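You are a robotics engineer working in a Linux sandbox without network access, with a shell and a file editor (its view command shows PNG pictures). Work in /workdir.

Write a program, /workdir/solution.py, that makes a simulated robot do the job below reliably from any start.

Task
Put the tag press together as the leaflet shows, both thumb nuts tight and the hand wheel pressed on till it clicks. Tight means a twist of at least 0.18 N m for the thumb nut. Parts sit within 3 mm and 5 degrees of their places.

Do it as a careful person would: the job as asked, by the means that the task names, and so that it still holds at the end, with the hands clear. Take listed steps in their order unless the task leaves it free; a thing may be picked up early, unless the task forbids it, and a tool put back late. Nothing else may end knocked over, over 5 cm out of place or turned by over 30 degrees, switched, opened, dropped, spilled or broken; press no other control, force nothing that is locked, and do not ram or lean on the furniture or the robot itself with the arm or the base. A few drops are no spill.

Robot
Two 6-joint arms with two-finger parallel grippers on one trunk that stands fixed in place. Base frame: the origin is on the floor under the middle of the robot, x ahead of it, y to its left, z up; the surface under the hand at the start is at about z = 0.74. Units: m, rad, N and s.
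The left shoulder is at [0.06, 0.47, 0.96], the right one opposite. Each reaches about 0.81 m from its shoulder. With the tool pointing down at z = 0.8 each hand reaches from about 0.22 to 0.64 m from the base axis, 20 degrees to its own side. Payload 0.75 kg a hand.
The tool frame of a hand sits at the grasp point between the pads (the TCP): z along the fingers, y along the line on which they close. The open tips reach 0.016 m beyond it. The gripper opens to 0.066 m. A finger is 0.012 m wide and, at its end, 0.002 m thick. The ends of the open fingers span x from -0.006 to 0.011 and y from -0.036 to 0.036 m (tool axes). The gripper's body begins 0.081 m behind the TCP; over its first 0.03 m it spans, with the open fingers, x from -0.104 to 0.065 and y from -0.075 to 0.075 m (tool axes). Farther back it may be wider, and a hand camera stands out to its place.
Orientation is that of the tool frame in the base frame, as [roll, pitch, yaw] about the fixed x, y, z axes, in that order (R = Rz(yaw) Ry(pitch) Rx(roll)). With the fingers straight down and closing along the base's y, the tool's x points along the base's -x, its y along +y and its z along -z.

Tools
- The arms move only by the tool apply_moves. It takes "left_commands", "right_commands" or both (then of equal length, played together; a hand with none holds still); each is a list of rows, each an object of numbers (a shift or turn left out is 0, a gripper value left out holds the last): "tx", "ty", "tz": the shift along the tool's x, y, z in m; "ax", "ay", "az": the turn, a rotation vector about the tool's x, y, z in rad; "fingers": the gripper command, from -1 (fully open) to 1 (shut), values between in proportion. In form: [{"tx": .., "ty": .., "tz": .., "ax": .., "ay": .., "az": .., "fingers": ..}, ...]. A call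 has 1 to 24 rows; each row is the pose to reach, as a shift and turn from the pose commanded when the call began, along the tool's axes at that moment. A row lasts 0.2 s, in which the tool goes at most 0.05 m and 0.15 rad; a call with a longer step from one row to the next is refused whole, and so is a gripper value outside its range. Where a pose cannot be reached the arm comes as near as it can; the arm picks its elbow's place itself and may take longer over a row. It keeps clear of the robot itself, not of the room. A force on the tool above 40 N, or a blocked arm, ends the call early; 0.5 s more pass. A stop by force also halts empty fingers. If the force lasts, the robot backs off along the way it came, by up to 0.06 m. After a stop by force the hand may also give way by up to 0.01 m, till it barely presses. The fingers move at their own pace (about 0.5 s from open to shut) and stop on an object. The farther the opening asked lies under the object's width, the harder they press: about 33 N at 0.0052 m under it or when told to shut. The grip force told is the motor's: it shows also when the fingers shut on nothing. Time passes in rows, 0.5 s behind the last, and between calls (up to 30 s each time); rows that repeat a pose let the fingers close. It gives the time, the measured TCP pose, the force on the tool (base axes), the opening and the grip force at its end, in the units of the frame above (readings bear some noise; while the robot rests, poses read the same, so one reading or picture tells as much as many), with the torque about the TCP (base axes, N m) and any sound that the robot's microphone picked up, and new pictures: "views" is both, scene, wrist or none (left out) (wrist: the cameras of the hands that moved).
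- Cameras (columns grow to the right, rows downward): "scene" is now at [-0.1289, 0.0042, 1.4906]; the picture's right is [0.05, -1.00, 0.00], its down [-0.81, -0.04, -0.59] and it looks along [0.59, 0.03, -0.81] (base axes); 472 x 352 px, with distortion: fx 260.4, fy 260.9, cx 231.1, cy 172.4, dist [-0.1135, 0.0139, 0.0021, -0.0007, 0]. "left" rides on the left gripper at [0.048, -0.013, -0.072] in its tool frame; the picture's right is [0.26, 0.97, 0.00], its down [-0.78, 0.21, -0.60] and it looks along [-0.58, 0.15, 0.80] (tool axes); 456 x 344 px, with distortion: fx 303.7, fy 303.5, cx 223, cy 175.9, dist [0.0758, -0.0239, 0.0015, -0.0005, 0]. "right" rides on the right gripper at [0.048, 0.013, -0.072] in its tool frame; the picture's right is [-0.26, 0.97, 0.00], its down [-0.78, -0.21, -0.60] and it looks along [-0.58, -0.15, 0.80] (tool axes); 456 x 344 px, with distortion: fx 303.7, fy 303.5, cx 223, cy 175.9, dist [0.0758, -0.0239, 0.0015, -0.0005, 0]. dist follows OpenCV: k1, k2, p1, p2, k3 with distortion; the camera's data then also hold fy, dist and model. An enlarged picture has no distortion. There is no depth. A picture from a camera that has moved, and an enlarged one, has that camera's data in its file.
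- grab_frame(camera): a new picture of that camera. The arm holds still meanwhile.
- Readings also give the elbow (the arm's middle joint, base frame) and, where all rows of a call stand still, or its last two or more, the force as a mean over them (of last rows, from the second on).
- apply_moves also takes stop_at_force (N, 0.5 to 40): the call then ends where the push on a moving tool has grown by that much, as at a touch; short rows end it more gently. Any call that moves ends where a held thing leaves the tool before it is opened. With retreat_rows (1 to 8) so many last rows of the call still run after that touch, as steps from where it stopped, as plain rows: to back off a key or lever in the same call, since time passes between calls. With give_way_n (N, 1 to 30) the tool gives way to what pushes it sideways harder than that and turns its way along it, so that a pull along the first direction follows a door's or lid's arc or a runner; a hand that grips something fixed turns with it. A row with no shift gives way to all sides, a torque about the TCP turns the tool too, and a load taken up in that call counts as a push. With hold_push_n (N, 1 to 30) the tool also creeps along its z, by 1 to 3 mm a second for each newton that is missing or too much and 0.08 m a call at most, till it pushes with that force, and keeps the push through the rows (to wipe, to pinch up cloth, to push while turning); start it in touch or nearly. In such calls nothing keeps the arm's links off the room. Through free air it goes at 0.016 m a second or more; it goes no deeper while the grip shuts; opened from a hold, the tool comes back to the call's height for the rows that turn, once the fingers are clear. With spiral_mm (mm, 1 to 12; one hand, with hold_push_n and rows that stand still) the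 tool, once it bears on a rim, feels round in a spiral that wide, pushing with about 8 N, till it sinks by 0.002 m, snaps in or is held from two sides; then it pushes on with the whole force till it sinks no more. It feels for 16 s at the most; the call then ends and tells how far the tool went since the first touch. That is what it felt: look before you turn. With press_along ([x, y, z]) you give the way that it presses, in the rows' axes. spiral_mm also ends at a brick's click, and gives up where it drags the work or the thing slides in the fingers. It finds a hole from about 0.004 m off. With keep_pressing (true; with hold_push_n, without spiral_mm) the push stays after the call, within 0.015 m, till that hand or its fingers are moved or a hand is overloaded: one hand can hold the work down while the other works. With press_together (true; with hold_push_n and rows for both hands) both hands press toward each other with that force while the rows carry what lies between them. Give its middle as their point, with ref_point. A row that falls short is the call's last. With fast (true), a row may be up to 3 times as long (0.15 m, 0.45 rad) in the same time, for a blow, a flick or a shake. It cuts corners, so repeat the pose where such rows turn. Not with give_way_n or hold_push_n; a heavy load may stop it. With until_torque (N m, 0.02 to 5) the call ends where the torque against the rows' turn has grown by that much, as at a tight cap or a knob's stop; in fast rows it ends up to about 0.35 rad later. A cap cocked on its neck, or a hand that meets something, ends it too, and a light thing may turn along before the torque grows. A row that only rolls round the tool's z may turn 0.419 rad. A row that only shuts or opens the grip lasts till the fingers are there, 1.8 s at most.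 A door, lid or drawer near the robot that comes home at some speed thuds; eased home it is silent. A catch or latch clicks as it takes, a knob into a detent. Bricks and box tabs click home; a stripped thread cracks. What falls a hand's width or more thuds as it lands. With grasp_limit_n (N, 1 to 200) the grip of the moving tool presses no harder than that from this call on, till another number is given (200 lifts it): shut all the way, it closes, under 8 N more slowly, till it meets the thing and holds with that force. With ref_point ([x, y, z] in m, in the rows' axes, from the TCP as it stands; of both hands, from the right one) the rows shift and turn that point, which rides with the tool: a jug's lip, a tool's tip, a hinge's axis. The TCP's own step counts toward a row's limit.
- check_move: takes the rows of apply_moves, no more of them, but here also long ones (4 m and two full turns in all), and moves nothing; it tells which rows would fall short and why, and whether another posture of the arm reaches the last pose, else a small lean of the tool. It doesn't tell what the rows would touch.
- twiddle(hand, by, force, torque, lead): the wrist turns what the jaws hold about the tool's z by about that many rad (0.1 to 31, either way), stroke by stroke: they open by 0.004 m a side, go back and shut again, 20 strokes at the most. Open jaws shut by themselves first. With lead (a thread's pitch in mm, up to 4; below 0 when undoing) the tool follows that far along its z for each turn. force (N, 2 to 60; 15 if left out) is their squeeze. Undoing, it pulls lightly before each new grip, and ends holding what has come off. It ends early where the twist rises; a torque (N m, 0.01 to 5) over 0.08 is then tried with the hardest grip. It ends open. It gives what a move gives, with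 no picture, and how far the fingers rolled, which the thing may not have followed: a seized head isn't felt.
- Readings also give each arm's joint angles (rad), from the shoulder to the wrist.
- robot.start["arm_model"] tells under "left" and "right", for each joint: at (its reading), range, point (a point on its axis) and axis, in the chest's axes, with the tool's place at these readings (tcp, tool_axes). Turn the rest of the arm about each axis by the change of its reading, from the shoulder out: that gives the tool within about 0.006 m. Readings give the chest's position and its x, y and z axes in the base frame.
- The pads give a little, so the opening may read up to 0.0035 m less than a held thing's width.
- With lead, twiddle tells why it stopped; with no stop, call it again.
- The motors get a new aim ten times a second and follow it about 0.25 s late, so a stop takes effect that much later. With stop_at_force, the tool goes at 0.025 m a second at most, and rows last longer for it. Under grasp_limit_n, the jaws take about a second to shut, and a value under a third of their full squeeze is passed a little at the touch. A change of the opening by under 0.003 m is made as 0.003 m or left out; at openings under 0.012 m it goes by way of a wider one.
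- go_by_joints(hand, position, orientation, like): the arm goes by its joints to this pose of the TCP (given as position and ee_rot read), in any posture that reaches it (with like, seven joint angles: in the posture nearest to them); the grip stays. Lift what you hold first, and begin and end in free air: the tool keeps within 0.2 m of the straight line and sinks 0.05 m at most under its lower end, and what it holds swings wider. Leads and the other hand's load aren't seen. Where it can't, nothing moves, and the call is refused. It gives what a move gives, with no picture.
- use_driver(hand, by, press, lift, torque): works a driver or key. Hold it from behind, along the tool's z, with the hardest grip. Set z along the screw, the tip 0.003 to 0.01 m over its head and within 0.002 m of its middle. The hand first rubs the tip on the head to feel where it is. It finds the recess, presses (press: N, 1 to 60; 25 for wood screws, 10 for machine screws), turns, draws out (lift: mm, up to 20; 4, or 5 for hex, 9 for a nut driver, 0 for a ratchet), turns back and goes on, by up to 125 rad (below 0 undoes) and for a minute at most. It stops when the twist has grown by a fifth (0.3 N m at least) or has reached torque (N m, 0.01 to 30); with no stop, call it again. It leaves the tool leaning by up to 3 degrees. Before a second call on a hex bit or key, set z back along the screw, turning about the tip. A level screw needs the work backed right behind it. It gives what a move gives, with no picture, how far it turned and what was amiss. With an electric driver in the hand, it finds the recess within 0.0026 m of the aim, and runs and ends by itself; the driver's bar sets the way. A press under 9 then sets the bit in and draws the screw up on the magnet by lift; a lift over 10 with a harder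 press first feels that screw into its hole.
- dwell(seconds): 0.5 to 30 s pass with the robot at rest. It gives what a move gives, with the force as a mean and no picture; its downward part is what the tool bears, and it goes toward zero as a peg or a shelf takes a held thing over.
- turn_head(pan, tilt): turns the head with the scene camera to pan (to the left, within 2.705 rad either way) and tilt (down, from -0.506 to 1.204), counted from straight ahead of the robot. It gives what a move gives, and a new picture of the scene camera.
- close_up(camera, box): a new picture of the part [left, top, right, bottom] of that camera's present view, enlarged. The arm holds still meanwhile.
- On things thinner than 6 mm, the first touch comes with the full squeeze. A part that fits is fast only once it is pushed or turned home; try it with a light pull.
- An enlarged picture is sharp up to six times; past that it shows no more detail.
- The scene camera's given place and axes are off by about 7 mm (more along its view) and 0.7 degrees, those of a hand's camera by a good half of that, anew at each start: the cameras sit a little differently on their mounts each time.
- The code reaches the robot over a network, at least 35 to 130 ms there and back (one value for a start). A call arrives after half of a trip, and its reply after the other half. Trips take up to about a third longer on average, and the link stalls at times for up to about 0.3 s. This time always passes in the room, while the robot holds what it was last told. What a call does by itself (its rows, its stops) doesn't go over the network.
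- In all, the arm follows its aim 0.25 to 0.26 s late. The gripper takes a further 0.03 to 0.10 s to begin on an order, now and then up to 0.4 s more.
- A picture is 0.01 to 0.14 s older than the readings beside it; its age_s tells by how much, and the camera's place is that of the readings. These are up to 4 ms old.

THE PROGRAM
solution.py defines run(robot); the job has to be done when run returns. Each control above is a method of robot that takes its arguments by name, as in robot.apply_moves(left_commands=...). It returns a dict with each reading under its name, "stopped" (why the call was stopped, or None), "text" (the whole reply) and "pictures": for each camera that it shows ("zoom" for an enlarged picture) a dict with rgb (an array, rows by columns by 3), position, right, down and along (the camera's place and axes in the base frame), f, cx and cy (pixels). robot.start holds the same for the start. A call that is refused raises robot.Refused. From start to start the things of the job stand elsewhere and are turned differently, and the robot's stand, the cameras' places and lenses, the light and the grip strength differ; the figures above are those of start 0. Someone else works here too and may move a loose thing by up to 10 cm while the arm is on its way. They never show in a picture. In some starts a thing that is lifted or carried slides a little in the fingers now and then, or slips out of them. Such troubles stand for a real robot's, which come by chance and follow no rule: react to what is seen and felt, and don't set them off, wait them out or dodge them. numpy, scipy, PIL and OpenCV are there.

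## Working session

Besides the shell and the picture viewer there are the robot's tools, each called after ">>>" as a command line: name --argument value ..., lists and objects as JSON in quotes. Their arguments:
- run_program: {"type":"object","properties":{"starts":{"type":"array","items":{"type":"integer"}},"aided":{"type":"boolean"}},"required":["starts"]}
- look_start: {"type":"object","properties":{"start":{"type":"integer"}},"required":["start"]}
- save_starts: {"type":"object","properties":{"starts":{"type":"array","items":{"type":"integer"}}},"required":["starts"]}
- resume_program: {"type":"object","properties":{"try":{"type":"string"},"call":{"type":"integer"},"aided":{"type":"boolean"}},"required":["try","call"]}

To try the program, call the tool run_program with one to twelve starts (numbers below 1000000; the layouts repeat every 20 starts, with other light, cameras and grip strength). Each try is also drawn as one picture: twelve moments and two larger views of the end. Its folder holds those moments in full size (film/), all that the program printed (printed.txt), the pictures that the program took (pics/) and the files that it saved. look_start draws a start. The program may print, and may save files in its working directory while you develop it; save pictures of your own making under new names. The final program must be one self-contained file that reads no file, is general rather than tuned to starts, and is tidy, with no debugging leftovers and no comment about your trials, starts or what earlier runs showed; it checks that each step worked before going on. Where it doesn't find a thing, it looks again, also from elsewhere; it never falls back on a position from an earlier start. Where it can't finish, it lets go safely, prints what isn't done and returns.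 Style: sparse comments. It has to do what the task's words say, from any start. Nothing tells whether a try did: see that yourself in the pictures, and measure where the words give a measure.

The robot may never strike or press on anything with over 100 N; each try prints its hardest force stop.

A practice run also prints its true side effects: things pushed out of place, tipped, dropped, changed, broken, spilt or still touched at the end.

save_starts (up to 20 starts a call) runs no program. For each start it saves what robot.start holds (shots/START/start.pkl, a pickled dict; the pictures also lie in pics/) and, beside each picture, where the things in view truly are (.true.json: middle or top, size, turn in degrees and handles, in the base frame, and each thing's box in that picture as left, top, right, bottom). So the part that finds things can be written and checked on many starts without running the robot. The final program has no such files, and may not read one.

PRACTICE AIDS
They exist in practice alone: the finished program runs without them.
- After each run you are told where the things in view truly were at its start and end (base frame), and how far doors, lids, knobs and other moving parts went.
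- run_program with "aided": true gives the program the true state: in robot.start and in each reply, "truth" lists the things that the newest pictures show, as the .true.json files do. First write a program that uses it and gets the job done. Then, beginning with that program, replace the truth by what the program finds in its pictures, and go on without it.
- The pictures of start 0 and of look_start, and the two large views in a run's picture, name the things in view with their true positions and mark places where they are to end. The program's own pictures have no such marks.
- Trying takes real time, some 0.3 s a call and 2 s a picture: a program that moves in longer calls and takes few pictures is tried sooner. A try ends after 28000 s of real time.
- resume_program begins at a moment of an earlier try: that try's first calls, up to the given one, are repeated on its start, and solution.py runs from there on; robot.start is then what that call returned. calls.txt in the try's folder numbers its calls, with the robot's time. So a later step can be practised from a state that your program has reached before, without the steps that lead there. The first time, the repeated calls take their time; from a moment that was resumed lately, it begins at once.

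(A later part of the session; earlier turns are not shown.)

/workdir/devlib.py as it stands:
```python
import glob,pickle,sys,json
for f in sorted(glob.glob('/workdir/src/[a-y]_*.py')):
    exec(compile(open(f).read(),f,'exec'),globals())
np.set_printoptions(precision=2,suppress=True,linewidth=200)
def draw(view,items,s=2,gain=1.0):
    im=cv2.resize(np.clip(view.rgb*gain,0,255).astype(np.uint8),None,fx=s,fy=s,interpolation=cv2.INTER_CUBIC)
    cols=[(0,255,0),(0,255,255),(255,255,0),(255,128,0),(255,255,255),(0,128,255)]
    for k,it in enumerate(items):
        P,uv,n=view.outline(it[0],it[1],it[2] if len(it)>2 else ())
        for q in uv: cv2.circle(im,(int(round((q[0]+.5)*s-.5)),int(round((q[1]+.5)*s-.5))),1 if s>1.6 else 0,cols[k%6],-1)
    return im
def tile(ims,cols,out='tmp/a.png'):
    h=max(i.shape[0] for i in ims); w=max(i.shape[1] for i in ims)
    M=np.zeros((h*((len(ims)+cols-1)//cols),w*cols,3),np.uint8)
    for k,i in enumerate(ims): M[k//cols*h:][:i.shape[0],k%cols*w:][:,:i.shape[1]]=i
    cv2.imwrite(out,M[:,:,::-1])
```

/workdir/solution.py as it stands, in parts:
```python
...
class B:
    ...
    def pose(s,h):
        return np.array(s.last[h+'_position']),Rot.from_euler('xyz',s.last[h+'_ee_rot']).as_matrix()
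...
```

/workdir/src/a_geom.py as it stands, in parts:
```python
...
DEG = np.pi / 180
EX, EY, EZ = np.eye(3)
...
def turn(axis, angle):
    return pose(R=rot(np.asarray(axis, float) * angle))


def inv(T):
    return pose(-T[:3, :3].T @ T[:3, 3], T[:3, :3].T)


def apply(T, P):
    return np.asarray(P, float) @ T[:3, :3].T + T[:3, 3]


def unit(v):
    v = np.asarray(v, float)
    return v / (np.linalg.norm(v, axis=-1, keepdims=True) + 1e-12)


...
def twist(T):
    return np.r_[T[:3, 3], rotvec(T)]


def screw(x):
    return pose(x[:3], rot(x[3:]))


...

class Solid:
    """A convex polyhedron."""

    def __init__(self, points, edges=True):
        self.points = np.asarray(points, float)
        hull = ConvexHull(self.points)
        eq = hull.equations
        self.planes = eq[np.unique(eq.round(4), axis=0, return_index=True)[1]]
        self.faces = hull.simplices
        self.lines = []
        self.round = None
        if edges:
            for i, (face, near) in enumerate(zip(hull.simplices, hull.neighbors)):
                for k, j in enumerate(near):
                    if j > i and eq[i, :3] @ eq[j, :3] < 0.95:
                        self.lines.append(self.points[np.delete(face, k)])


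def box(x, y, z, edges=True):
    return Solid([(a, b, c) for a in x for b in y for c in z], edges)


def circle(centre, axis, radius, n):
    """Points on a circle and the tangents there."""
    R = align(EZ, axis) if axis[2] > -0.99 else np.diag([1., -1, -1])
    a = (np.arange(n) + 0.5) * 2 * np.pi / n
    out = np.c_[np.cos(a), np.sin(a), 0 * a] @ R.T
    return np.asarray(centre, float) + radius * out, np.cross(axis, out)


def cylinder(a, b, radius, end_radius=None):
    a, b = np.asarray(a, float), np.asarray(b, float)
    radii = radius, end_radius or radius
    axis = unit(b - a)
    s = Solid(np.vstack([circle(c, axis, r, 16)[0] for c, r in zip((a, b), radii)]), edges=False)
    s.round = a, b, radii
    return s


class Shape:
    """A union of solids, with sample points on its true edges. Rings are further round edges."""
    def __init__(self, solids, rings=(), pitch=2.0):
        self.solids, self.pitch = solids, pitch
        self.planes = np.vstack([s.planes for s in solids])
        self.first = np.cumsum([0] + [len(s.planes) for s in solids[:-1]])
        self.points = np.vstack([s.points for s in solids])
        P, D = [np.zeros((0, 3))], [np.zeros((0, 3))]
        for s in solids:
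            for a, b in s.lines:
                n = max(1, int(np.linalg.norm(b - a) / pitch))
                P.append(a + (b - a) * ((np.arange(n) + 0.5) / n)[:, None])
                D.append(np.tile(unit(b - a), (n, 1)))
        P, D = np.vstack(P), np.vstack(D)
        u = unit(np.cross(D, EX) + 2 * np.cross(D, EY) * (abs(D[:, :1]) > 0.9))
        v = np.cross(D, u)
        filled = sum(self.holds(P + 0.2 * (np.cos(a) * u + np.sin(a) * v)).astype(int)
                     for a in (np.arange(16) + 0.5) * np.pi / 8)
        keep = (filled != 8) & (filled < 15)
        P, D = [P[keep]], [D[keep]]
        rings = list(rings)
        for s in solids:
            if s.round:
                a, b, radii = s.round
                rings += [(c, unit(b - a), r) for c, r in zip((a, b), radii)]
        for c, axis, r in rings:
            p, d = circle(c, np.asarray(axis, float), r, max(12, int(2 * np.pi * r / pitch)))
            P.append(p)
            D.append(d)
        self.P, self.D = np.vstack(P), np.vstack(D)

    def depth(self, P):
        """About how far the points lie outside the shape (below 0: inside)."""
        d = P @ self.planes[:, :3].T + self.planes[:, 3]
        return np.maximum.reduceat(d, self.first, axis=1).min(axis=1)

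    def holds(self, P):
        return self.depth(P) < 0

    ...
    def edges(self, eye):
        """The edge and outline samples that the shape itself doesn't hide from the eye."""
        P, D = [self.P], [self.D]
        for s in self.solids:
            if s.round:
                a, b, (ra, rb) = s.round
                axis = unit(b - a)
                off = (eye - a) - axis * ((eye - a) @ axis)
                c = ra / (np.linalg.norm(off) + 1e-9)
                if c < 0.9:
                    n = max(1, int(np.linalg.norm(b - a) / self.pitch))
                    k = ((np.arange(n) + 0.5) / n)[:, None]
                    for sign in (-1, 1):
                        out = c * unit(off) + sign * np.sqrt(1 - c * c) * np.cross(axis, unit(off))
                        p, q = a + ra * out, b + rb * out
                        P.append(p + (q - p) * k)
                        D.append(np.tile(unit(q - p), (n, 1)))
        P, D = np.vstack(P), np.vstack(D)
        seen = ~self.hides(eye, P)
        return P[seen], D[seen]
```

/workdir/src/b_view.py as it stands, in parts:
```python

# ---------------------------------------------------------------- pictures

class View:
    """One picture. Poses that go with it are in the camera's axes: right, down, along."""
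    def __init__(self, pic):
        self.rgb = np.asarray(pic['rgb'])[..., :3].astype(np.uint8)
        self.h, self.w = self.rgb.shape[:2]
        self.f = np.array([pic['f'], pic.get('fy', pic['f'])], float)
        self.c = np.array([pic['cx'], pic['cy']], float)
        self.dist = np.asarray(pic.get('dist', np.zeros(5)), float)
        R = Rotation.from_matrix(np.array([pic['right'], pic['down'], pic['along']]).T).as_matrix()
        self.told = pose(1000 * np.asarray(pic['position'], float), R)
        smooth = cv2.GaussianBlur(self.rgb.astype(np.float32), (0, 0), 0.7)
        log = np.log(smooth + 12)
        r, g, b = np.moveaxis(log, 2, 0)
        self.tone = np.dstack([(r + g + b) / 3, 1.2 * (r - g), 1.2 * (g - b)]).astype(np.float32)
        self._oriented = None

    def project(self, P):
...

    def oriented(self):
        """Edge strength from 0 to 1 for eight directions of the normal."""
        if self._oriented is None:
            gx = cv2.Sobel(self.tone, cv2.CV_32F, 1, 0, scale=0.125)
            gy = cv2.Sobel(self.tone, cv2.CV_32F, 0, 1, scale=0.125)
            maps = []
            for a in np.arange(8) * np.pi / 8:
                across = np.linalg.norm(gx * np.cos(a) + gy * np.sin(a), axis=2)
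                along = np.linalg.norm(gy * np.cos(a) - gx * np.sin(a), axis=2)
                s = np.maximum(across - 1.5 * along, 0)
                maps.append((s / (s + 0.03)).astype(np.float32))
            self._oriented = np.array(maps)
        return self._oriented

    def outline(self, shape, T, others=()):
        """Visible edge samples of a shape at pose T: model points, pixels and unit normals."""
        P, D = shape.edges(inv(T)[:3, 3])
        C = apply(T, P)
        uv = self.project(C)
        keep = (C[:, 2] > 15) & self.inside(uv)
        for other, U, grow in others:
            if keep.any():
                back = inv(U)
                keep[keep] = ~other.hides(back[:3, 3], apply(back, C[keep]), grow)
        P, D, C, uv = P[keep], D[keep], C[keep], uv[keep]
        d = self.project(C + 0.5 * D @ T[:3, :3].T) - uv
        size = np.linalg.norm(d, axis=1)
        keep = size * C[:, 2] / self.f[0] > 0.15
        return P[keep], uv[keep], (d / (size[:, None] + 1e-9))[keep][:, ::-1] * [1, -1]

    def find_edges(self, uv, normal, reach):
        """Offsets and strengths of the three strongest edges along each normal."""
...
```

View /workdir/tmp/a.png

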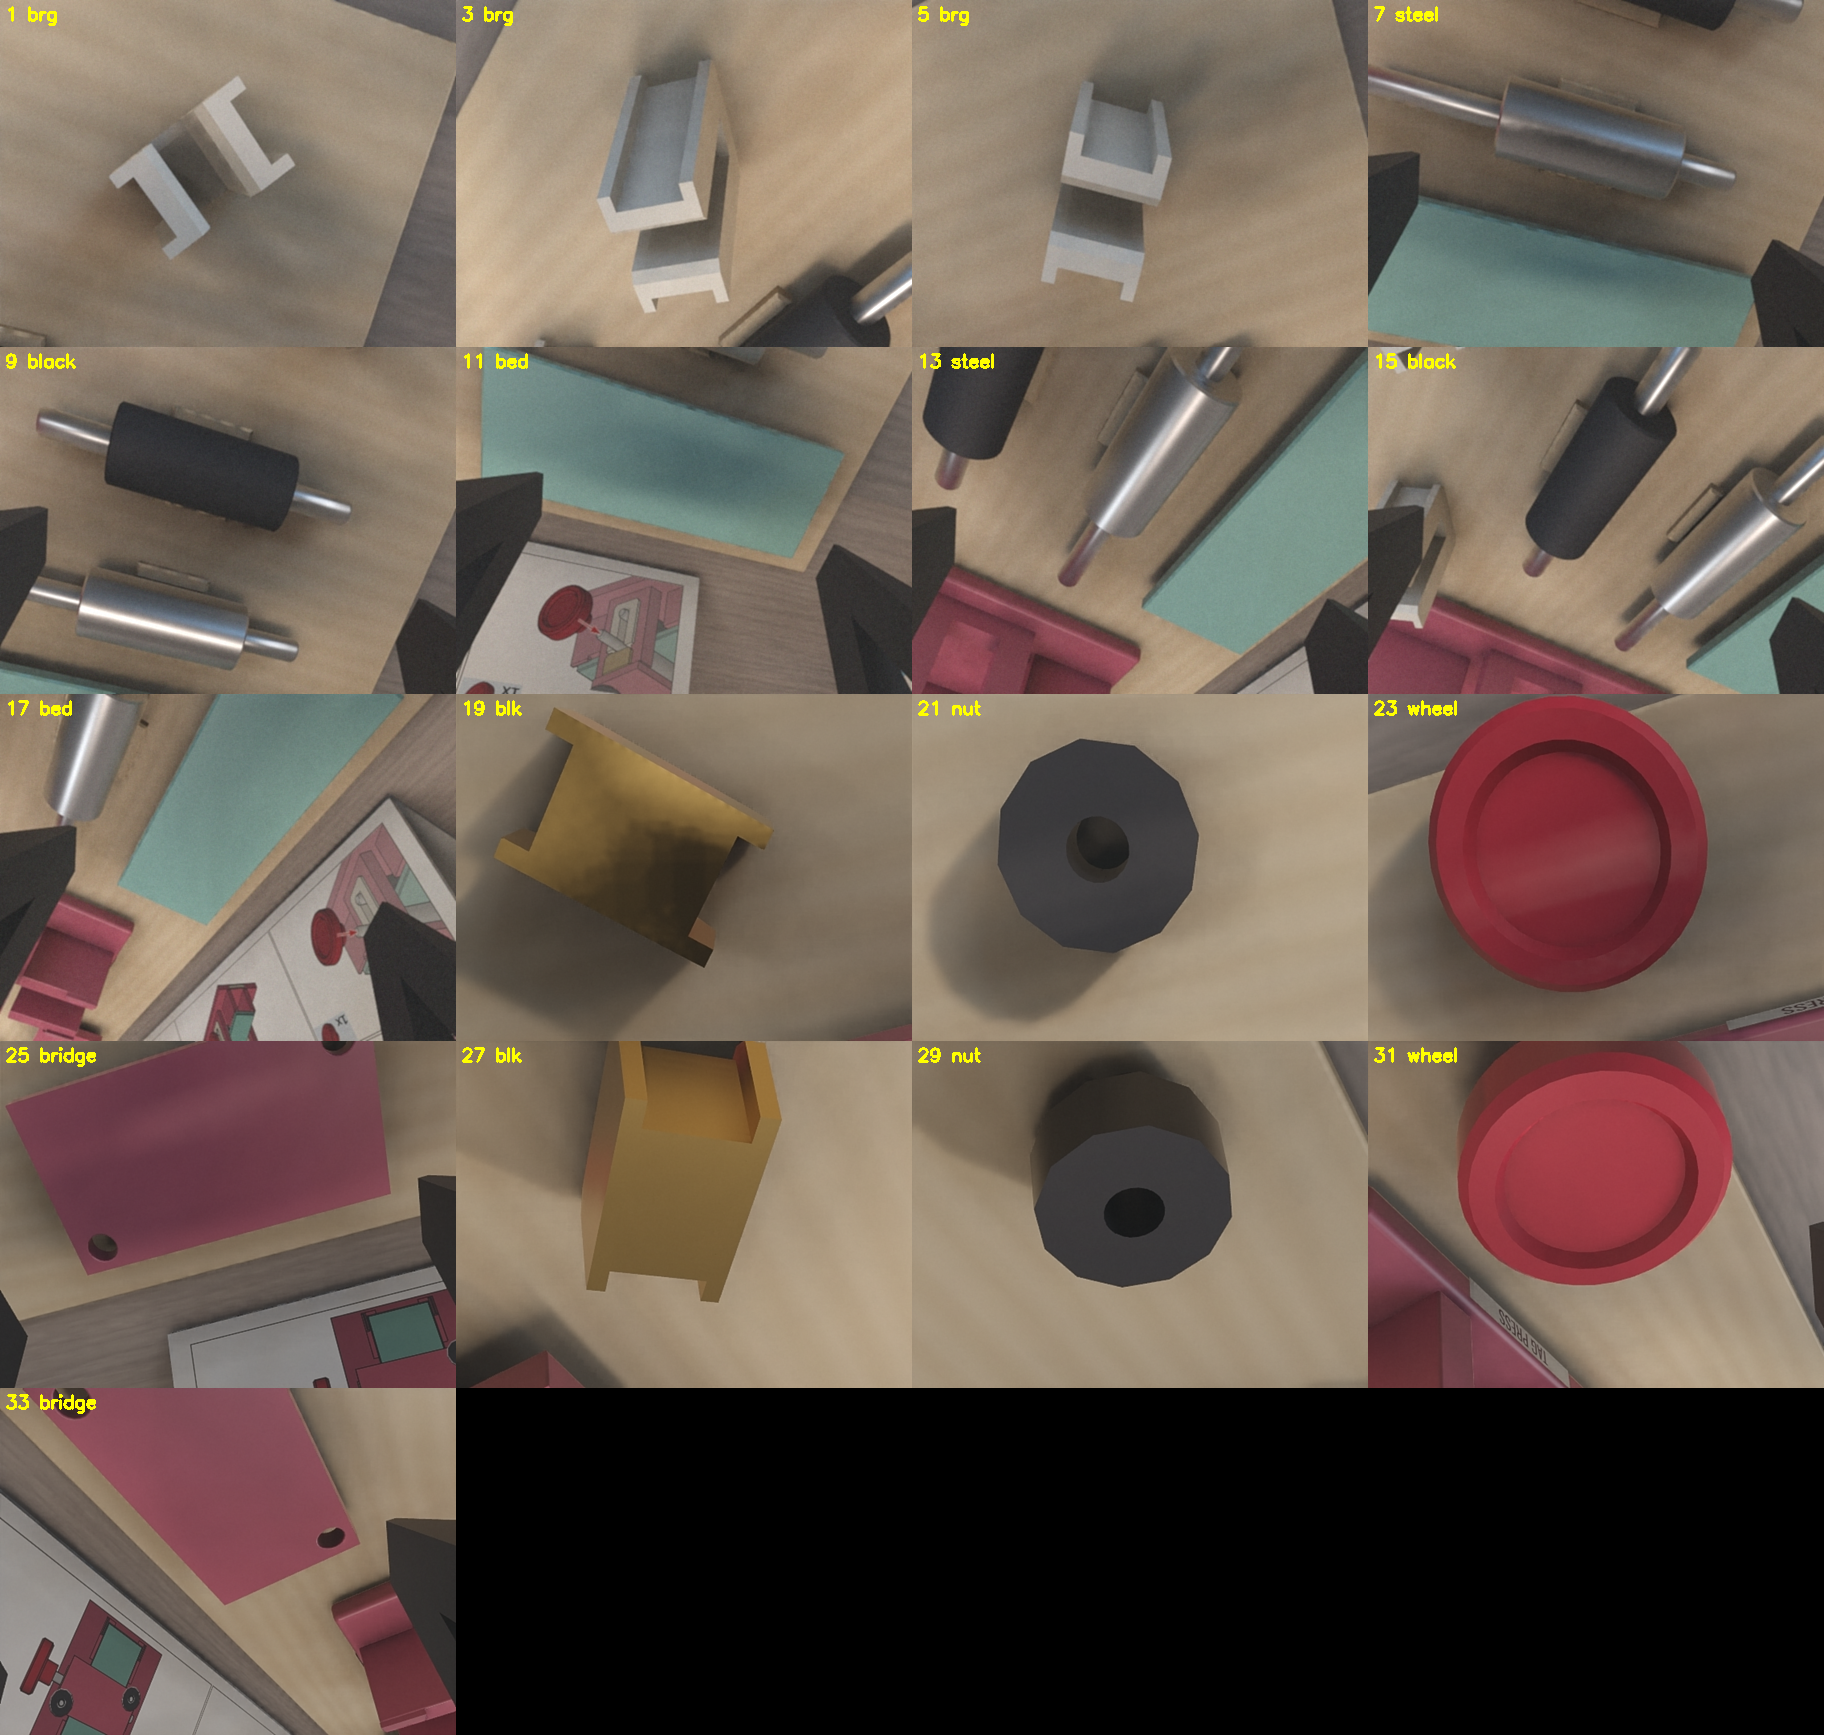

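```bash
cd /workdir
cat > src/c_fit.py <<'EOF'


# ---------------------------------------------------------------- fitting shapes to pictures

class Fit:
    def __init__(self, T, score=0.0, count=0, info=None):
        self.T, self.score, self.count, self.info = T, score, count, info


def spread(shift, angle):
    """The information matrix of a guess with these standard deviations (mm, degrees)."""
    return np.diag(1 / np.r_[np.ones(3) * shift, np.ones(3) * angle * DEG] ** 2)


def edge_rows(view, T, P, normal):
    """Pixels of the points, and how they move along their normals as T is changed in its own axes."""
    C = apply(T, P)
    uv = view.project(C)
    z = np.maximum(C[:, 2], 1)
    n = normal * view.f
    g = np.c_[n / z[:, None], -(n * C[:, :2]).sum(1) / z ** 2] @ T[:3, :3]
    return uv, np.c_[g, np.cross(P, g)]


def refine(shots, shape, T, prior, guess=None, reaches=(6, 3, 2)):
    """Fits a shape's pose to the edges in several pictures, each as (view, its pose, occluders)."""
    guess = T if guess is None else guess
    H, score, count = prior, 0.0, 0
    for reach in reaches:
        found = []
        for view, cam, others in shots:
            back = inv(cam)
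            P, uv, normal = view.outline(shape, back @ T, [(s, back @ U, g) for s, U, g in others])
            if len(P):
                found.append((view, back, P, uv, normal) + view.find_edges(uv, normal, reach + 1))
        count = sum(len(f[2]) for f in found)
        if count < 8:
            return Fit(T, 0.0, count, prior)
        for width in np.geomspace(reach + 1, max(reach / 2, 1.3), 4):
            H, b, score = prior.copy(), -prior @ twist(inv(guess) @ T), 0.0
            for view, back, P, uv, normal, offset, strength in found:
                now, J = edge_rows(view, back @ T, P, normal)
                gap = offset - ((now - uv) * normal).sum(1)[:, None]
                weight = strength / (strength + 0.02) * np.maximum(1 - (gap / width) ** 2, 0) ** 2
                weight[strength < 0.008] = 0
                k = np.arange(len(P)), weight.argmax(1)
                w = weight[k] * min(1.0, 60 / len(P) + 0.1)
                H = H + (J.T * w) @ J / (width / 2) ** 2
                b = b + (J.T * w) @ gap[k] / (width / 2) ** 2
                score += weight[k].sum()
            T = T @ screw(np.linalg.solve(H, b))
    return Fit(T, score / count, count, H)


def best_shifts(view, uv, normal, reach, blur):
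    """Scores every shift of an outline by up to reach pixels. Returns the scores and the step."""
    step = max(1, int(blur))
    maps = view.widened(blur)
    bins = np.round(np.arctan2(normal[:, 1], normal[:, 0]) / (np.pi / 8)).astype(int) % 8
    s = np.arange(-(reach // step), reach // step + 1) * step
    x = np.clip(np.round(uv[:, 0]).astype(int)[:, None] + s + 1, 0, view.w + 1)
    y = np.clip(np.round(uv[:, 1]).astype(int)[:, None] + s + 1, 0, view.h + 1)
    return maps[bins[:, None, None], y[:, :, None], x[:, None, :]].mean(0), s


def peaks(score, count):
    top = (score >= cv2.dilate(score, np.ones((5, 5), np.uint8)))
    rows, cols = np.nonzero(top)
    order = np.argsort(-score[rows, cols])[:count]
    return zip(rows[order], cols[order])


def search(shot, shape, guesses, reach, prior, keep=4, blur=2):
    """Slides each guessed pose over the picture, and refines the best matches."""
    view, cam, others = shot
    back = inv(cam)
    others = [(s, back @ U, g) for s, U, g in others]
    starts = []
    for T in guesses:
        P, uv, normal = view.outline(shape, back @ T, others)
        if len(P) < 12:
            continue
        every = max(1, len(P) // 200)
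        score, s = best_shifts(view, uv[::every], normal[::every], reach, blur)
        depth = np.median(apply(back @ T, P)[:, 2])
        for r, c in peaks(score, 3):
            shift = cam[:3, :3] @ np.r_[[s[c], s[r]] / view.f * depth, 0]
            starts.append((score[r, c], pose(shift) @ T, T))
    starts.sort(key=lambda e: -e[0])
    fits = [refine([shot], shape, T, prior, guess, (3 * blur, 4, 2)) for _, T, guess in starts[:keep]]
    return sorted(fits, key=lambda f: -f.score) or [Fit(guesses[0], info=prior)]
EOF
python3 - <<'EOF'
s=open('/workdir/src/b_view.py').read()
s=s.replace("""        self._oriented = None
""","""        self._maps = {}
""")
a=s.index("    def oriented(self):"); b=s.index("    def outline(")
s=s[:a]+'''    def widened(self, blur):
        """Edge strength from 0 to 1 for eight directions of the normal, spread over blur pixels."""
        if blur not in self._maps:
            gx = cv2.Sobel(self.tone, cv2.CV_32F, 1, 0, scale=0.125)
            gy = cv2.Sobel(self.tone, cv2.CV_32F, 0, 1, scale=0.125)
            disc = cv2.getStructuringElement(cv2.MORPH_ELLIPSE, (2 * blur + 1, 2 * blur + 1))
            maps = []
            for a in np.arange(8) * np.pi / 8:
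                c, s = float(np.cos(a)), float(np.sin(a))
                across, along = np.linalg.norm(gx * c + gy * s, axis=2), np.linalg.norm(gy * c - gx * s, axis=2)
                e = cv2.GaussianBlur(np.maximum(across - 1.5 * along, 0), (0, 0), 0.8)
                e = cv2.GaussianBlur(cv2.dilate(e / (e + 0.02), disc), (0, 0), blur / 2)
                maps.append(np.pad(e, 1, constant_values=0.2))
            self._maps[blur] = np.array(maps)
        return self._maps[blur]

'''+s[b:]
open('/workdir/src/b_view.py','w').write(s)
EOF
cat > measure.py <<'EOF'
from devlib import *
from scipy.spatial import cKDTree
def measure(make,P,free,shots,Ts,prior,iters=4,fixedpose=False):
    """shots: (view,cam,others) ; Ts: pose per shot. joint GN over params and poses"""
    P=dict(P)
    for it in range(iters):
        sh=make(**P); n=len(free); H=np.eye(n+6*len(shots))*1e-3; H[:n,:n]+=np.eye(n)*0.3; b=np.zeros(len(H))
        per=[make(**{**P,k:P[k]+0.1}) for k in free]
        sc=[]
        for j,(shot,T) in enumerate(zip(shots,Ts)):
            f=refine([shot],sh,T,prior,reaches=(4,3,2) if it else (8,5,3)); T=Ts[j]=f.T; sc.append(f.score)
            view,cam,oth=shot; back=inv(cam); Tc=back@T
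            X,uv,nrm=view.outline(sh,Tc,[(s,back@U,g) for s,U,g in oth])
            off,st=view.find_edges(uv,nrm,6); wd=[5,4,3,2.5,2,2,2,2][it]
            w=st/(st+0.02)*np.maximum(1-(off/wd)**2,0)**2; k=np.arange(len(X)),w.argmax(1); w=w[k]; r=off[k]
            _,J=edge_rows(view,Tc,X,nrm)
            eye=inv(Tc)[:3,3]; P0,D0=sh.edges(eye); D=D0[cKDTree(P0).query(X)[1]]
            Jp=np.zeros((len(X),n))
            for i,s2 in enumerate(per):
                P1,D1=s2.edges(eye); idx=cKDTree(P1).query(X,k=6)[1]
                d=P1[idx]-X[:,None]; d=d-(d*D1[idx]).sum(2,keepdims=True)*D1[idx]
                bad=np.linalg.norm(d,axis=2)+10*(abs((D1[idx]*D[:,None]).sum(2))<0.95)
                m=bad.argmin(1); dd=d[np.arange(len(X)),m]; dd[bad.min(1)>0.25]=0
                Jp[:,i]=(J[:,:3]*dd).sum(1)/0.1
            A=np.zeros((len(X),len(H))); A[:,:n]=Jp; A[:,n+6*j:n+6*j+6]=J
            H+=(A.T*w)@A; b+=(A.T*w)@r; H[n+6*j:n+6*j+6,n+6*j:n+6*j+6]+=prior
        dx=np.linalg.solve(H,b)
        for i,k in enumerate(free): P[k]+=dx[i]
        for j in range(len(shots)): Ts[j]=Ts[j]@screw(dx[n+6*j:n+6*j+6])
    sd=np.sqrt(np.diag(np.linalg.inv(H)))[:n]
    print({k:f'{P[k]:.2f}±{s:.2f}' for k,s in zip(free,sd)},'scores',np.array(sc))
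    return P,Ts
def getview(l):
    p=l['r']['pictures']; return View(p['zoom'] if 'zoom' in p else p[l['cam']])
def frame(tb=12,px0=13,px1=28,py0=36.5,py1=50.5,ph=99.5,pt=102,ch=1.5,rx0=35,rx1=83,ry0=21,ry1=33,rh=52,lh=55,lx0=63,lx1=83,ly0=30,sh=22,sx=20.5,sy=43.5,sr=4,st=122,bx=85,by=62):
    S=[box((-bx,bx),(-by,by),(0,tb))]
    for j in (-1,1):
        S.append(box((-px0,px0),(j*py0,j*py1),(tb,sh)))
        S.append(cylinder((-j*sx,j*sy,pt),(-j*sx,j*sy,st),sr))
        for i in (-1,1):
            S.append(Solid([(i*x,j*y,z) for x in (px0,px1) for y in (py0,py1) for z in (tb,ph)]+[(i*x,j*y,pt) for x in (px0+ch,px1) for y in (py0+ch,py1-ch)]))
            S.append(box((i*rx0,i*rx1),(j*ry0,j*ry1),(tb,rh)))
            S.append(box((i*lx0,i*lx1),(j*ly0,j*ry1),(rh,lh)))
    return Shape(S,pitch=2.5)
EOF
cat > m1.py <<'EOF'
from measure import *
import inspect,time
L=pickle.load(open('runs/003_start1/log.pkl','rb'))
F=pose((450,-60,746))
sh=frame(); shots=[];Ts=[]
for i,l in enumerate(L):
    if l['cam']=='scene': continue
    v=getview(l); shot=(v,v.told,[])
    t=time.time()
    if l['box'] is None: f=search(shot,sh,[F],30,spread(10,3))[0]
    else: f=refine([shot],sh,f.T,spread(10,3))
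    print(i,round(f.score,2),f.count,twist(inv(F)@f.T)*[1,1,1,57,57,57],round(time.time()-t,2)); shots.append(shot); Ts.append(f.T)
P={k:p.default for k,p in inspect.signature(frame).parameters.items()}
P,Ts=measure(frame,P,[k for k in P if k not in('bx',)],shots,Ts,spread(10,3),6)
sh=frame(**P)
tile([draw(shots[j][0],[(sh,inv(shots[j][1])@Ts[j])],gain=1.3) for j in (3,5,7,13)],2)
EOF
python3 m1.py
```

```text
0 0.52 676 [-5.36 -5.52  4.54 -1.   -1.15 -0.45] 0.13
1 0.38 660 [-4.92 -5.52  4.33 -0.98 -1.37 -0.4 ] 0.02
3 0.51 1223 [-4.61 -3.99  6.39 -0.81 -0.79 -0.  ] 0.14
4 0.38 861 [-4.43 -3.97  6.5  -0.83 -0.8   0.07] 0.02
6 0.51 986 [-4.   -5.49  5.84 -1.11 -1.05 -0.55] 0.13
7 0.44 717 [-3.9  -5.49  5.81 -1.09 -1.1  -0.47] 0.02
9 0.44 1286 [ 5.4  -7.83  4.25 -0.81 -1.19 -0.13] 0.15
10 0.29 826 [ 5.05 -8.08  4.12 -1.12 -0.98 -0.13] 0.02
12 0.35 1022 [ 0.2  -6.31 -3.33 -0.43 -0.49  0.71] 0.14
13 0.33 588 [-0.14 -7.31 -2.11 -0.28 -0.25  1.28] 0.02
15 0.49 1344 [-1.06 -8.67  5.31 -1.33 -0.61  0.35] 0.14
16 0.33 704 [-1.03 -8.12  4.9  -1.28 -0.42  0.55] 0.02
18 0.39 1204 [-6.77  1.94  6.78  0.1  -0.5   0.58] 0.15
19 0.39 354 [-6.37  2.06  5.78 -0.2  -0.09  0.76] 0.02
{'tb': '10.93±0.09', 'px0': '12.46±0.02', 'px1': '28.28±0.02', 'py0': '36.35±0.02', 'py1': '50.47±0.03', 'ph': '97.45±0.12', 'pt': '99.42±0.12', 'ch': '1.34±0.03', 'rx0': '34.59±0.03', 'rx1': '82.41±0.05', 'ry0': '20.41±0.02', 'ry1': '33.60±0.02', 'rh': '51.59±0.10', 'lh': '54.49±0.12', 'lx0': '62.63±0.07', 'lx1': '82.66±0.10', 'ly0': '29.65±0.03', 'sh': '22.44±0.10', 'sx': '20.37±0.04', 'sy': '43.57±0.05', 'sr': '3.82±0.03', 'st': '119.89±0.14', 'by': '61.59±0.04'} scores [0.62 0.61 0.6  0.59 0.62 0.61 0.59 0.51 0.53 0.55 0.59 0.57 0.52 0.42]
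```

View /workdir/tmp/a.png

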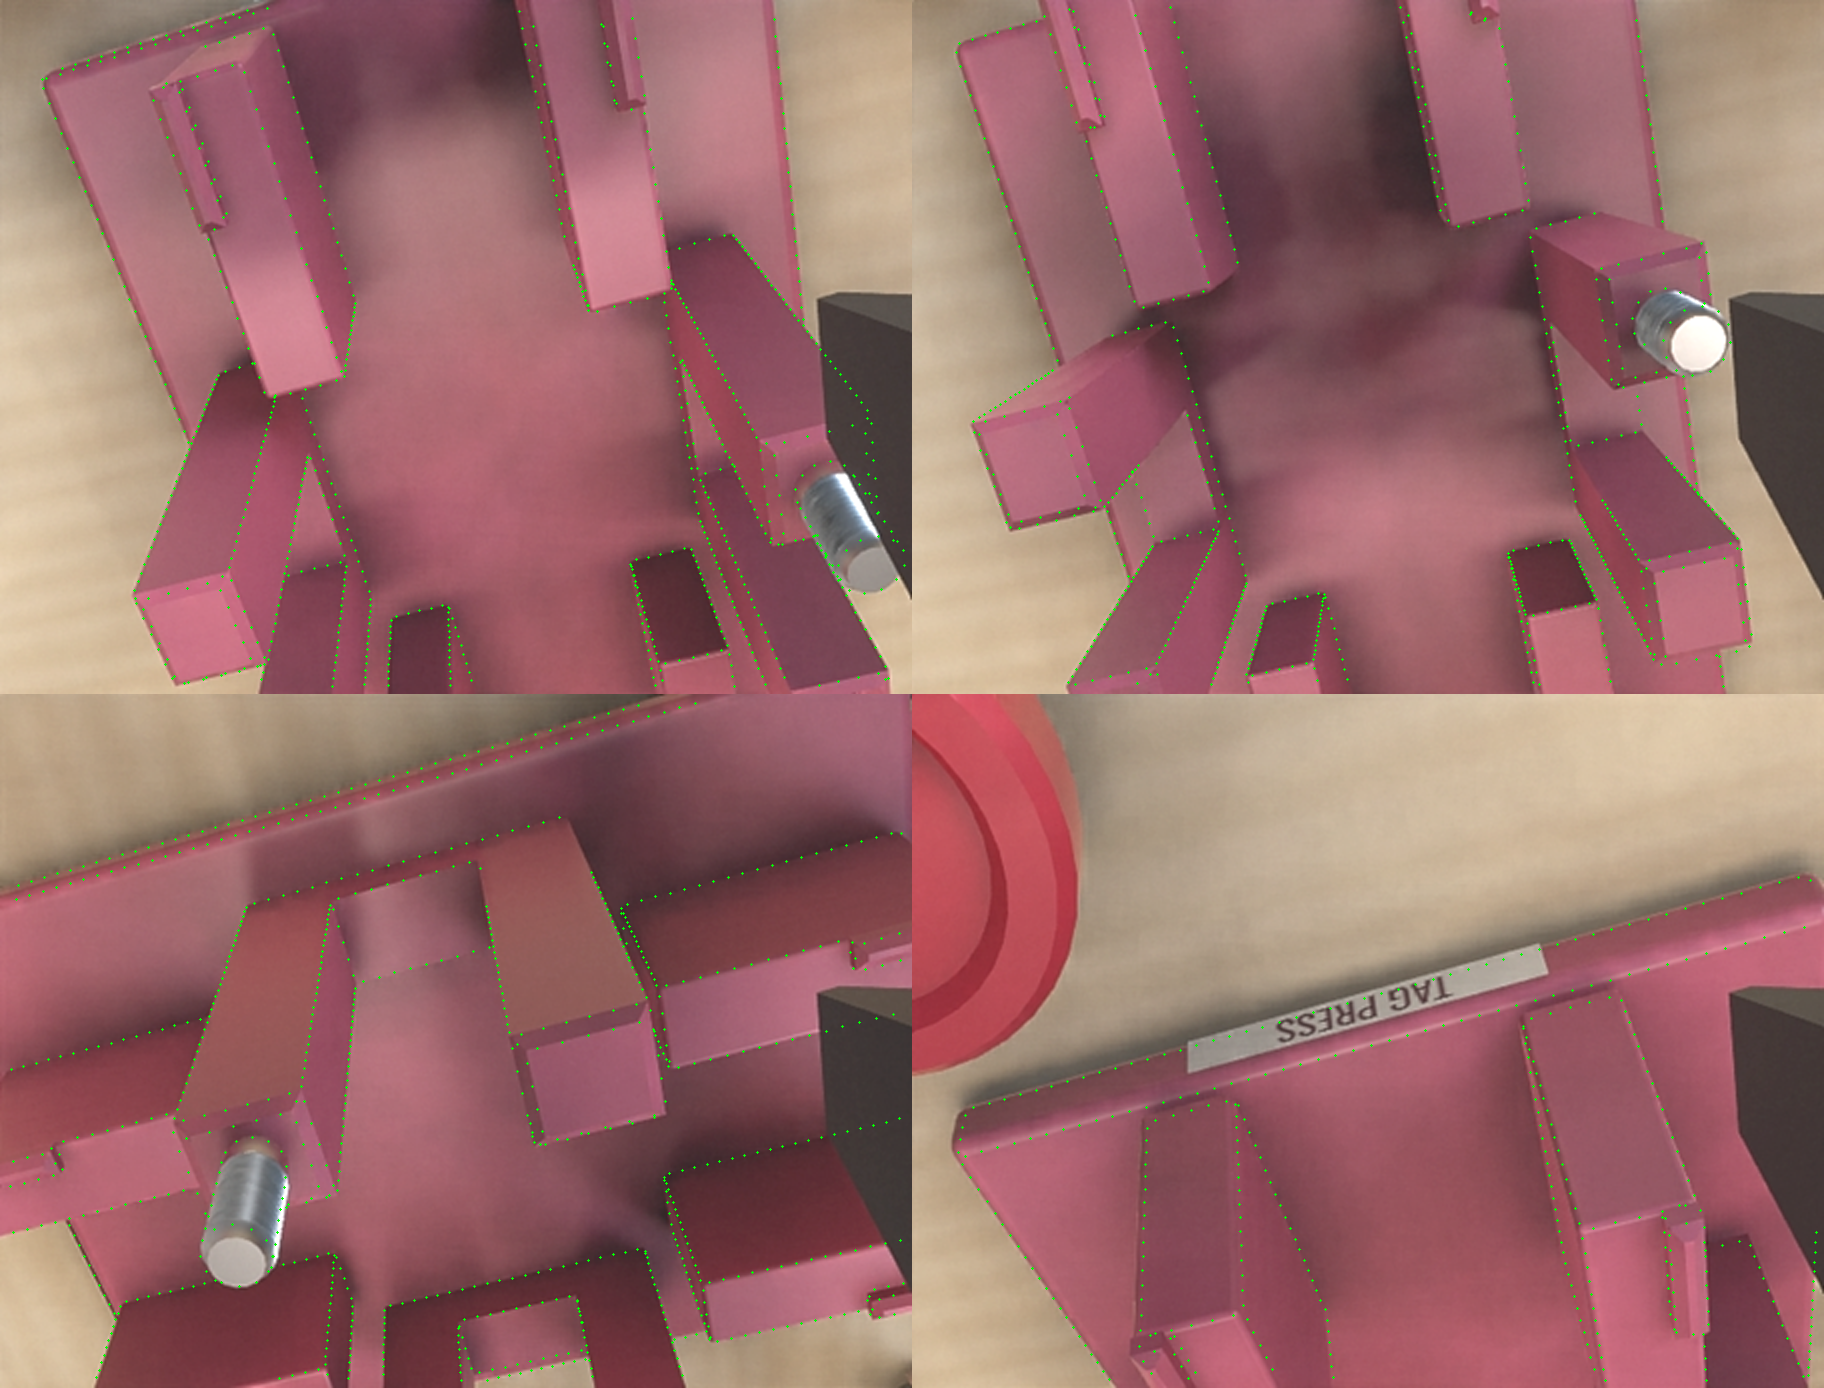

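```bash
cd /workdir; python3 - <<'EOF'
s=open('/workdir/src/a_geom.py').read()
a=s.index("class Solid:"); b=s.index("def circle(")
s=s[:a]+'''class Solid:
    """A convex polyhedron. A smooth one shows only its outline, a plain one no edges at all."""

    def __init__(self, points, kind='sharp'):
        self.points = np.asarray(points, float)
        hull = ConvexHull(self.points)
        eq = hull.equations
        self.planes = eq[np.unique(eq.round(4), axis=0, return_index=True)[1]]
        self.faces, self.kind, self.round = hull.simplices, kind, None
        self.lines = []
        for i, (face, near) in enumerate(zip(hull.simplices, hull.neighbors)):
            for k, j in enumerate(near):
                if kind != 'plain' and j > i and eq[i, :3] @ eq[j, :3] < 0.999:
                    self.lines.append((*self.points[np.delete(face, k)], eq[i, :3], eq[j, :3]))


def box(x, y, z, kind='sharp'):
    return Solid([(a, b, c) for a in x for b in y for c in z], kind)


'''+s[b:]
s=s.replace("zip((a, b), radii)]), edges=False)","zip((a, b), radii)]), 'plain')")
a=s.index("        P, D = [np.zeros((0, 3))]"); b=s.index("    def depth(")
s=s[:a]+'''        rings, rows = list(rings), [np.zeros((0, 13))]
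        for s in solids:
            for a, b, n1, n2 in s.lines:
                n = max(1, int(np.linalg.norm(b - a) / pitch))
                p = a + (b - a) * ((np.arange(n) + 0.5) / n)[:, None]
                smooth = s.kind == 'smooth' or n1 @ n2 > 0.85
                rows.append(np.c_[p, np.tile(np.r_[unit(b - a), n1, n2, smooth], (n, 1))])
            if s.round:
                a, b, radii = s.round
                rings += [(c, unit(b - a), r) for c, r in zip((a, b), radii)]
        rows = np.vstack(rows)
        P, D, u = rows[:, :3], rows[:, 3:6], rows[:, 6:9]
        filled = sum(self.holds(P + 0.2 * (np.cos(a) * u + np.sin(a) * np.cross(D, u))).astype(int)
                     for a in (np.arange(16) + 0.5) * np.pi / 8)
        rows = [rows[np.where(rows[:, 12] > 0, filled <= 8, (filled != 8) & (filled < 15))]]
        for c, axis, r in rings:
            p, d = circle(c, np.asarray(axis, float), r, max(12, int(2 * np.pi * r / pitch)))
            rows.append(np.c_[p, d, np.zeros((len(p), 7))])
        self.rows = np.vstack(rows)

'''+s[b:]
s=s.replace('''        P, D = [self.P], [self.D]
''','''        rows = self.rows
        facing = [((eye - rows[:, :3]) * rows[:, k:k + 3]).sum(1) for k in (6, 9)]
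        rows = rows[(rows[:, 12] == 0) | (facing[0] * facing[1] < 0)]
        P, D = [rows[:, :3]], [rows[:, 3:6]]
''')
open('/workdir/src/a_geom.py','w').write(s)
EOF
cat > m2.py <<'EOF'
from measure import *
import inspect
L=pickle.load(open('runs/004_start1/log.pkl','rb'))
def bearing(w=10,l=16,g=7.5,c=12,s=5.5,f=10.5,h=52,ch=2,cz=2):
    S=[box((-s,s),(-w,w),(0,f))]
    for i in (-1,1):
        S.append(Solid([(i*x,y,z) for x in (s,c) for y in(-w,w) for z in (0,h-cz)]+[(i*x,y,h) for x in (s+ch,c) for y in (-w,w)]))
        for j in (-1,1): S.append(box((i*c,i*l),(j*g,j*w),(0,h)))
    return Shape(S,pitch=1.5)
def block(w=10,l=16,g=7.5,c=12,h=19):
    return Shape([box((-c,c),(-w,w),(0,h))]+[box((i*c,i*l),(j*g,j*w),(0,h)) for i in (-1,1) for j in (-1,1)],pitch=1)
def bridge(a=28,b=52,h=8,sx=20.4,sy=43.5,r=4.5):
    return Shape([box((-a,a),(-b,b),(0,h))],[((-j*sx,j*sy,h),EZ,r) for j in (-1,1)])
def roller(r=14,b=30,s=5,e0=57,e1=57):
    return Shape([cylinder((0,-b,0),(0,b,0),r),cylinder((0,-e0,0),(0,-b,0),s),cylinder((0,b,0),(0,e1,0),s)],pitch=1.5)
def nut(R=14,h=16,r=4.2):
    return Shape([Solid([(R*np.cos(a),R*np.sin(a),z) for a in np.arange(12)*np.pi/6 for z in (0,h)])],[((0,0,h),EZ,r)],pitch=1)
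def wheel(R=27,h=28,c=2,z0=16,ri=20,hub=10,d=3):
    return Shape([cylinder((0,0,0),(0,0,z0),hub),cylinder((0,0,z0),(0,0,h-c),R),cylinder((0,0,h-c),(0,0,h),R,R-c)],[((0,0,h),EZ,ri)],pitch=1.5)
ims=[]
def go(make,tag,T,fix,P0={},reach=60,yaws=(0,)):
    P={k:p.default for k,p in inspect.signature(make).parameters.items()}; P.update(P0)
    sh=make(**P); shots=[];Ts=[]
    for l in L:
        if l['tag']!=tag: continue
        v=getview(l); shot=(v,v.told,[])
        if l['box'] is None: f=search(shot,sh,[T@turn(EZ,y*DEG) for y in yaws],30,spread(6,1.5))[0]; continue
        f=search(shot,sh,[f.T],12,spread(6,1.5))[0]
        shots.append(shot); Ts.append(f.T)
    print(tag); P,Ts=measure(make,P,[k for k in P if k not in fix],shots,Ts,spread(6,1.5),6)
    for T2 in Ts: print('    ',twist(inv(T)@T2)*[1,1,1,57,57,57])
    sh=make(**P)
    ims.extend([draw(s[0],[(sh,inv(s[1])@T)],s=1,gain=1.3) for s,T in zip(shots,Ts)])
go(bearing,'brg',pose((344,156,746))@turn(EZ,(52+90)*DEG),['l'])
go(block,'blk',pose((474,-292,746))@turn(EZ,(138+90)*DEG),['l'])
go(bridge,'bridge',pose((538,-220,756)),['b','h'])
go(roller,'black',pose((415,115,760)),['e0','e1'])
go(roller,'steel',pose((475,115,760)),['r','e1'],dict(e0=78))
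go(nut,'nut',pose((325,-232,746)),['R'],yaws=(0,10,20))
go(wheel,'wheel',pose((317,-108,746)),['R','h','hub','d'])
tile(ims,4)
EOF
python3 m2.py
```

```text
brg
{'w': '10.24±0.04', 'g': '7.31±0.04', 'c': '12.01±0.05', 's': '5.17±0.03', 'f': '9.28±0.61', 'h': '51.86±0.49', 'ch': '2.26±0.04', 'cz': '2.23±0.09'} scores [0.66 0.64 0.7 ]
     [-6.19  6.3   4.51  1.08  0.36 -1.56]
     [-4.4   1.94  8.53 -0.16  2.63 -1.22]
     [-4.89  8.19  5.95  0.92  2.05 -1.94]
blk
{'w': '10.17±0.03', 'g': '7.32±0.03', 'c': '12.05±0.03', 'h': '18.96±0.22'} scores [0.76 0.77]
     [ 6.96 -0.18  9.19  4.29  1.31  0.32]
     [10.24  5.24  2.69  0.77 -1.09  0.67]
bridge
{'a': '27.94±0.05', 'sx': '19.98±0.09', 'sy': '43.03±0.11', 'r': '4.68±0.04'} scores [0.82 0.83]
     [-7.38 -4.16  7.61 -1.21 -0.74  0.29]
     [ -2.52 -10.94   1.53  -1.36  -0.33   0.67]
black
{'r': '14.01±0.05', 'b': '30.33±0.11', 's': '4.86±0.05'} scores [0.52 0.55]
     [  1.68 -10.67   1.83   2.43   0.01  -0.68]
     [ 2.39 -3.42  6.48 -1.2  -0.01 -0.75]
steel
{'b': '29.84±0.13', 's': '4.84±0.04', 'e0': '77.66±0.65'} scores [0.51 0.49]
     [  4.98 -12.93   4.31  -1.71  -0.01  -1.67]
     [ 2.11 -4.54  8.56  1.06 -0.   -0.33]
nut
{'h': '15.55±0.14', 'r': '4.28±0.02'} scores [0.82 0.67]
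     [-5.06 -4.47  8.82 -2.67 -1.02 22.35]
     [-2.62 -9.59  3.54 -0.72 -0.17 22.58]
wheel
{'c': '1.83±0.06', 'z0': '16.13±0.23', 'ri': '20.02±0.02'} scores [0.72 0.44]
     [-4.94 -3.55  7.49 -0.84 -0.8  -0.14]
     [ 0.75 -1.48 -4.86 -0.77 -0.44 -0.6 ]
```

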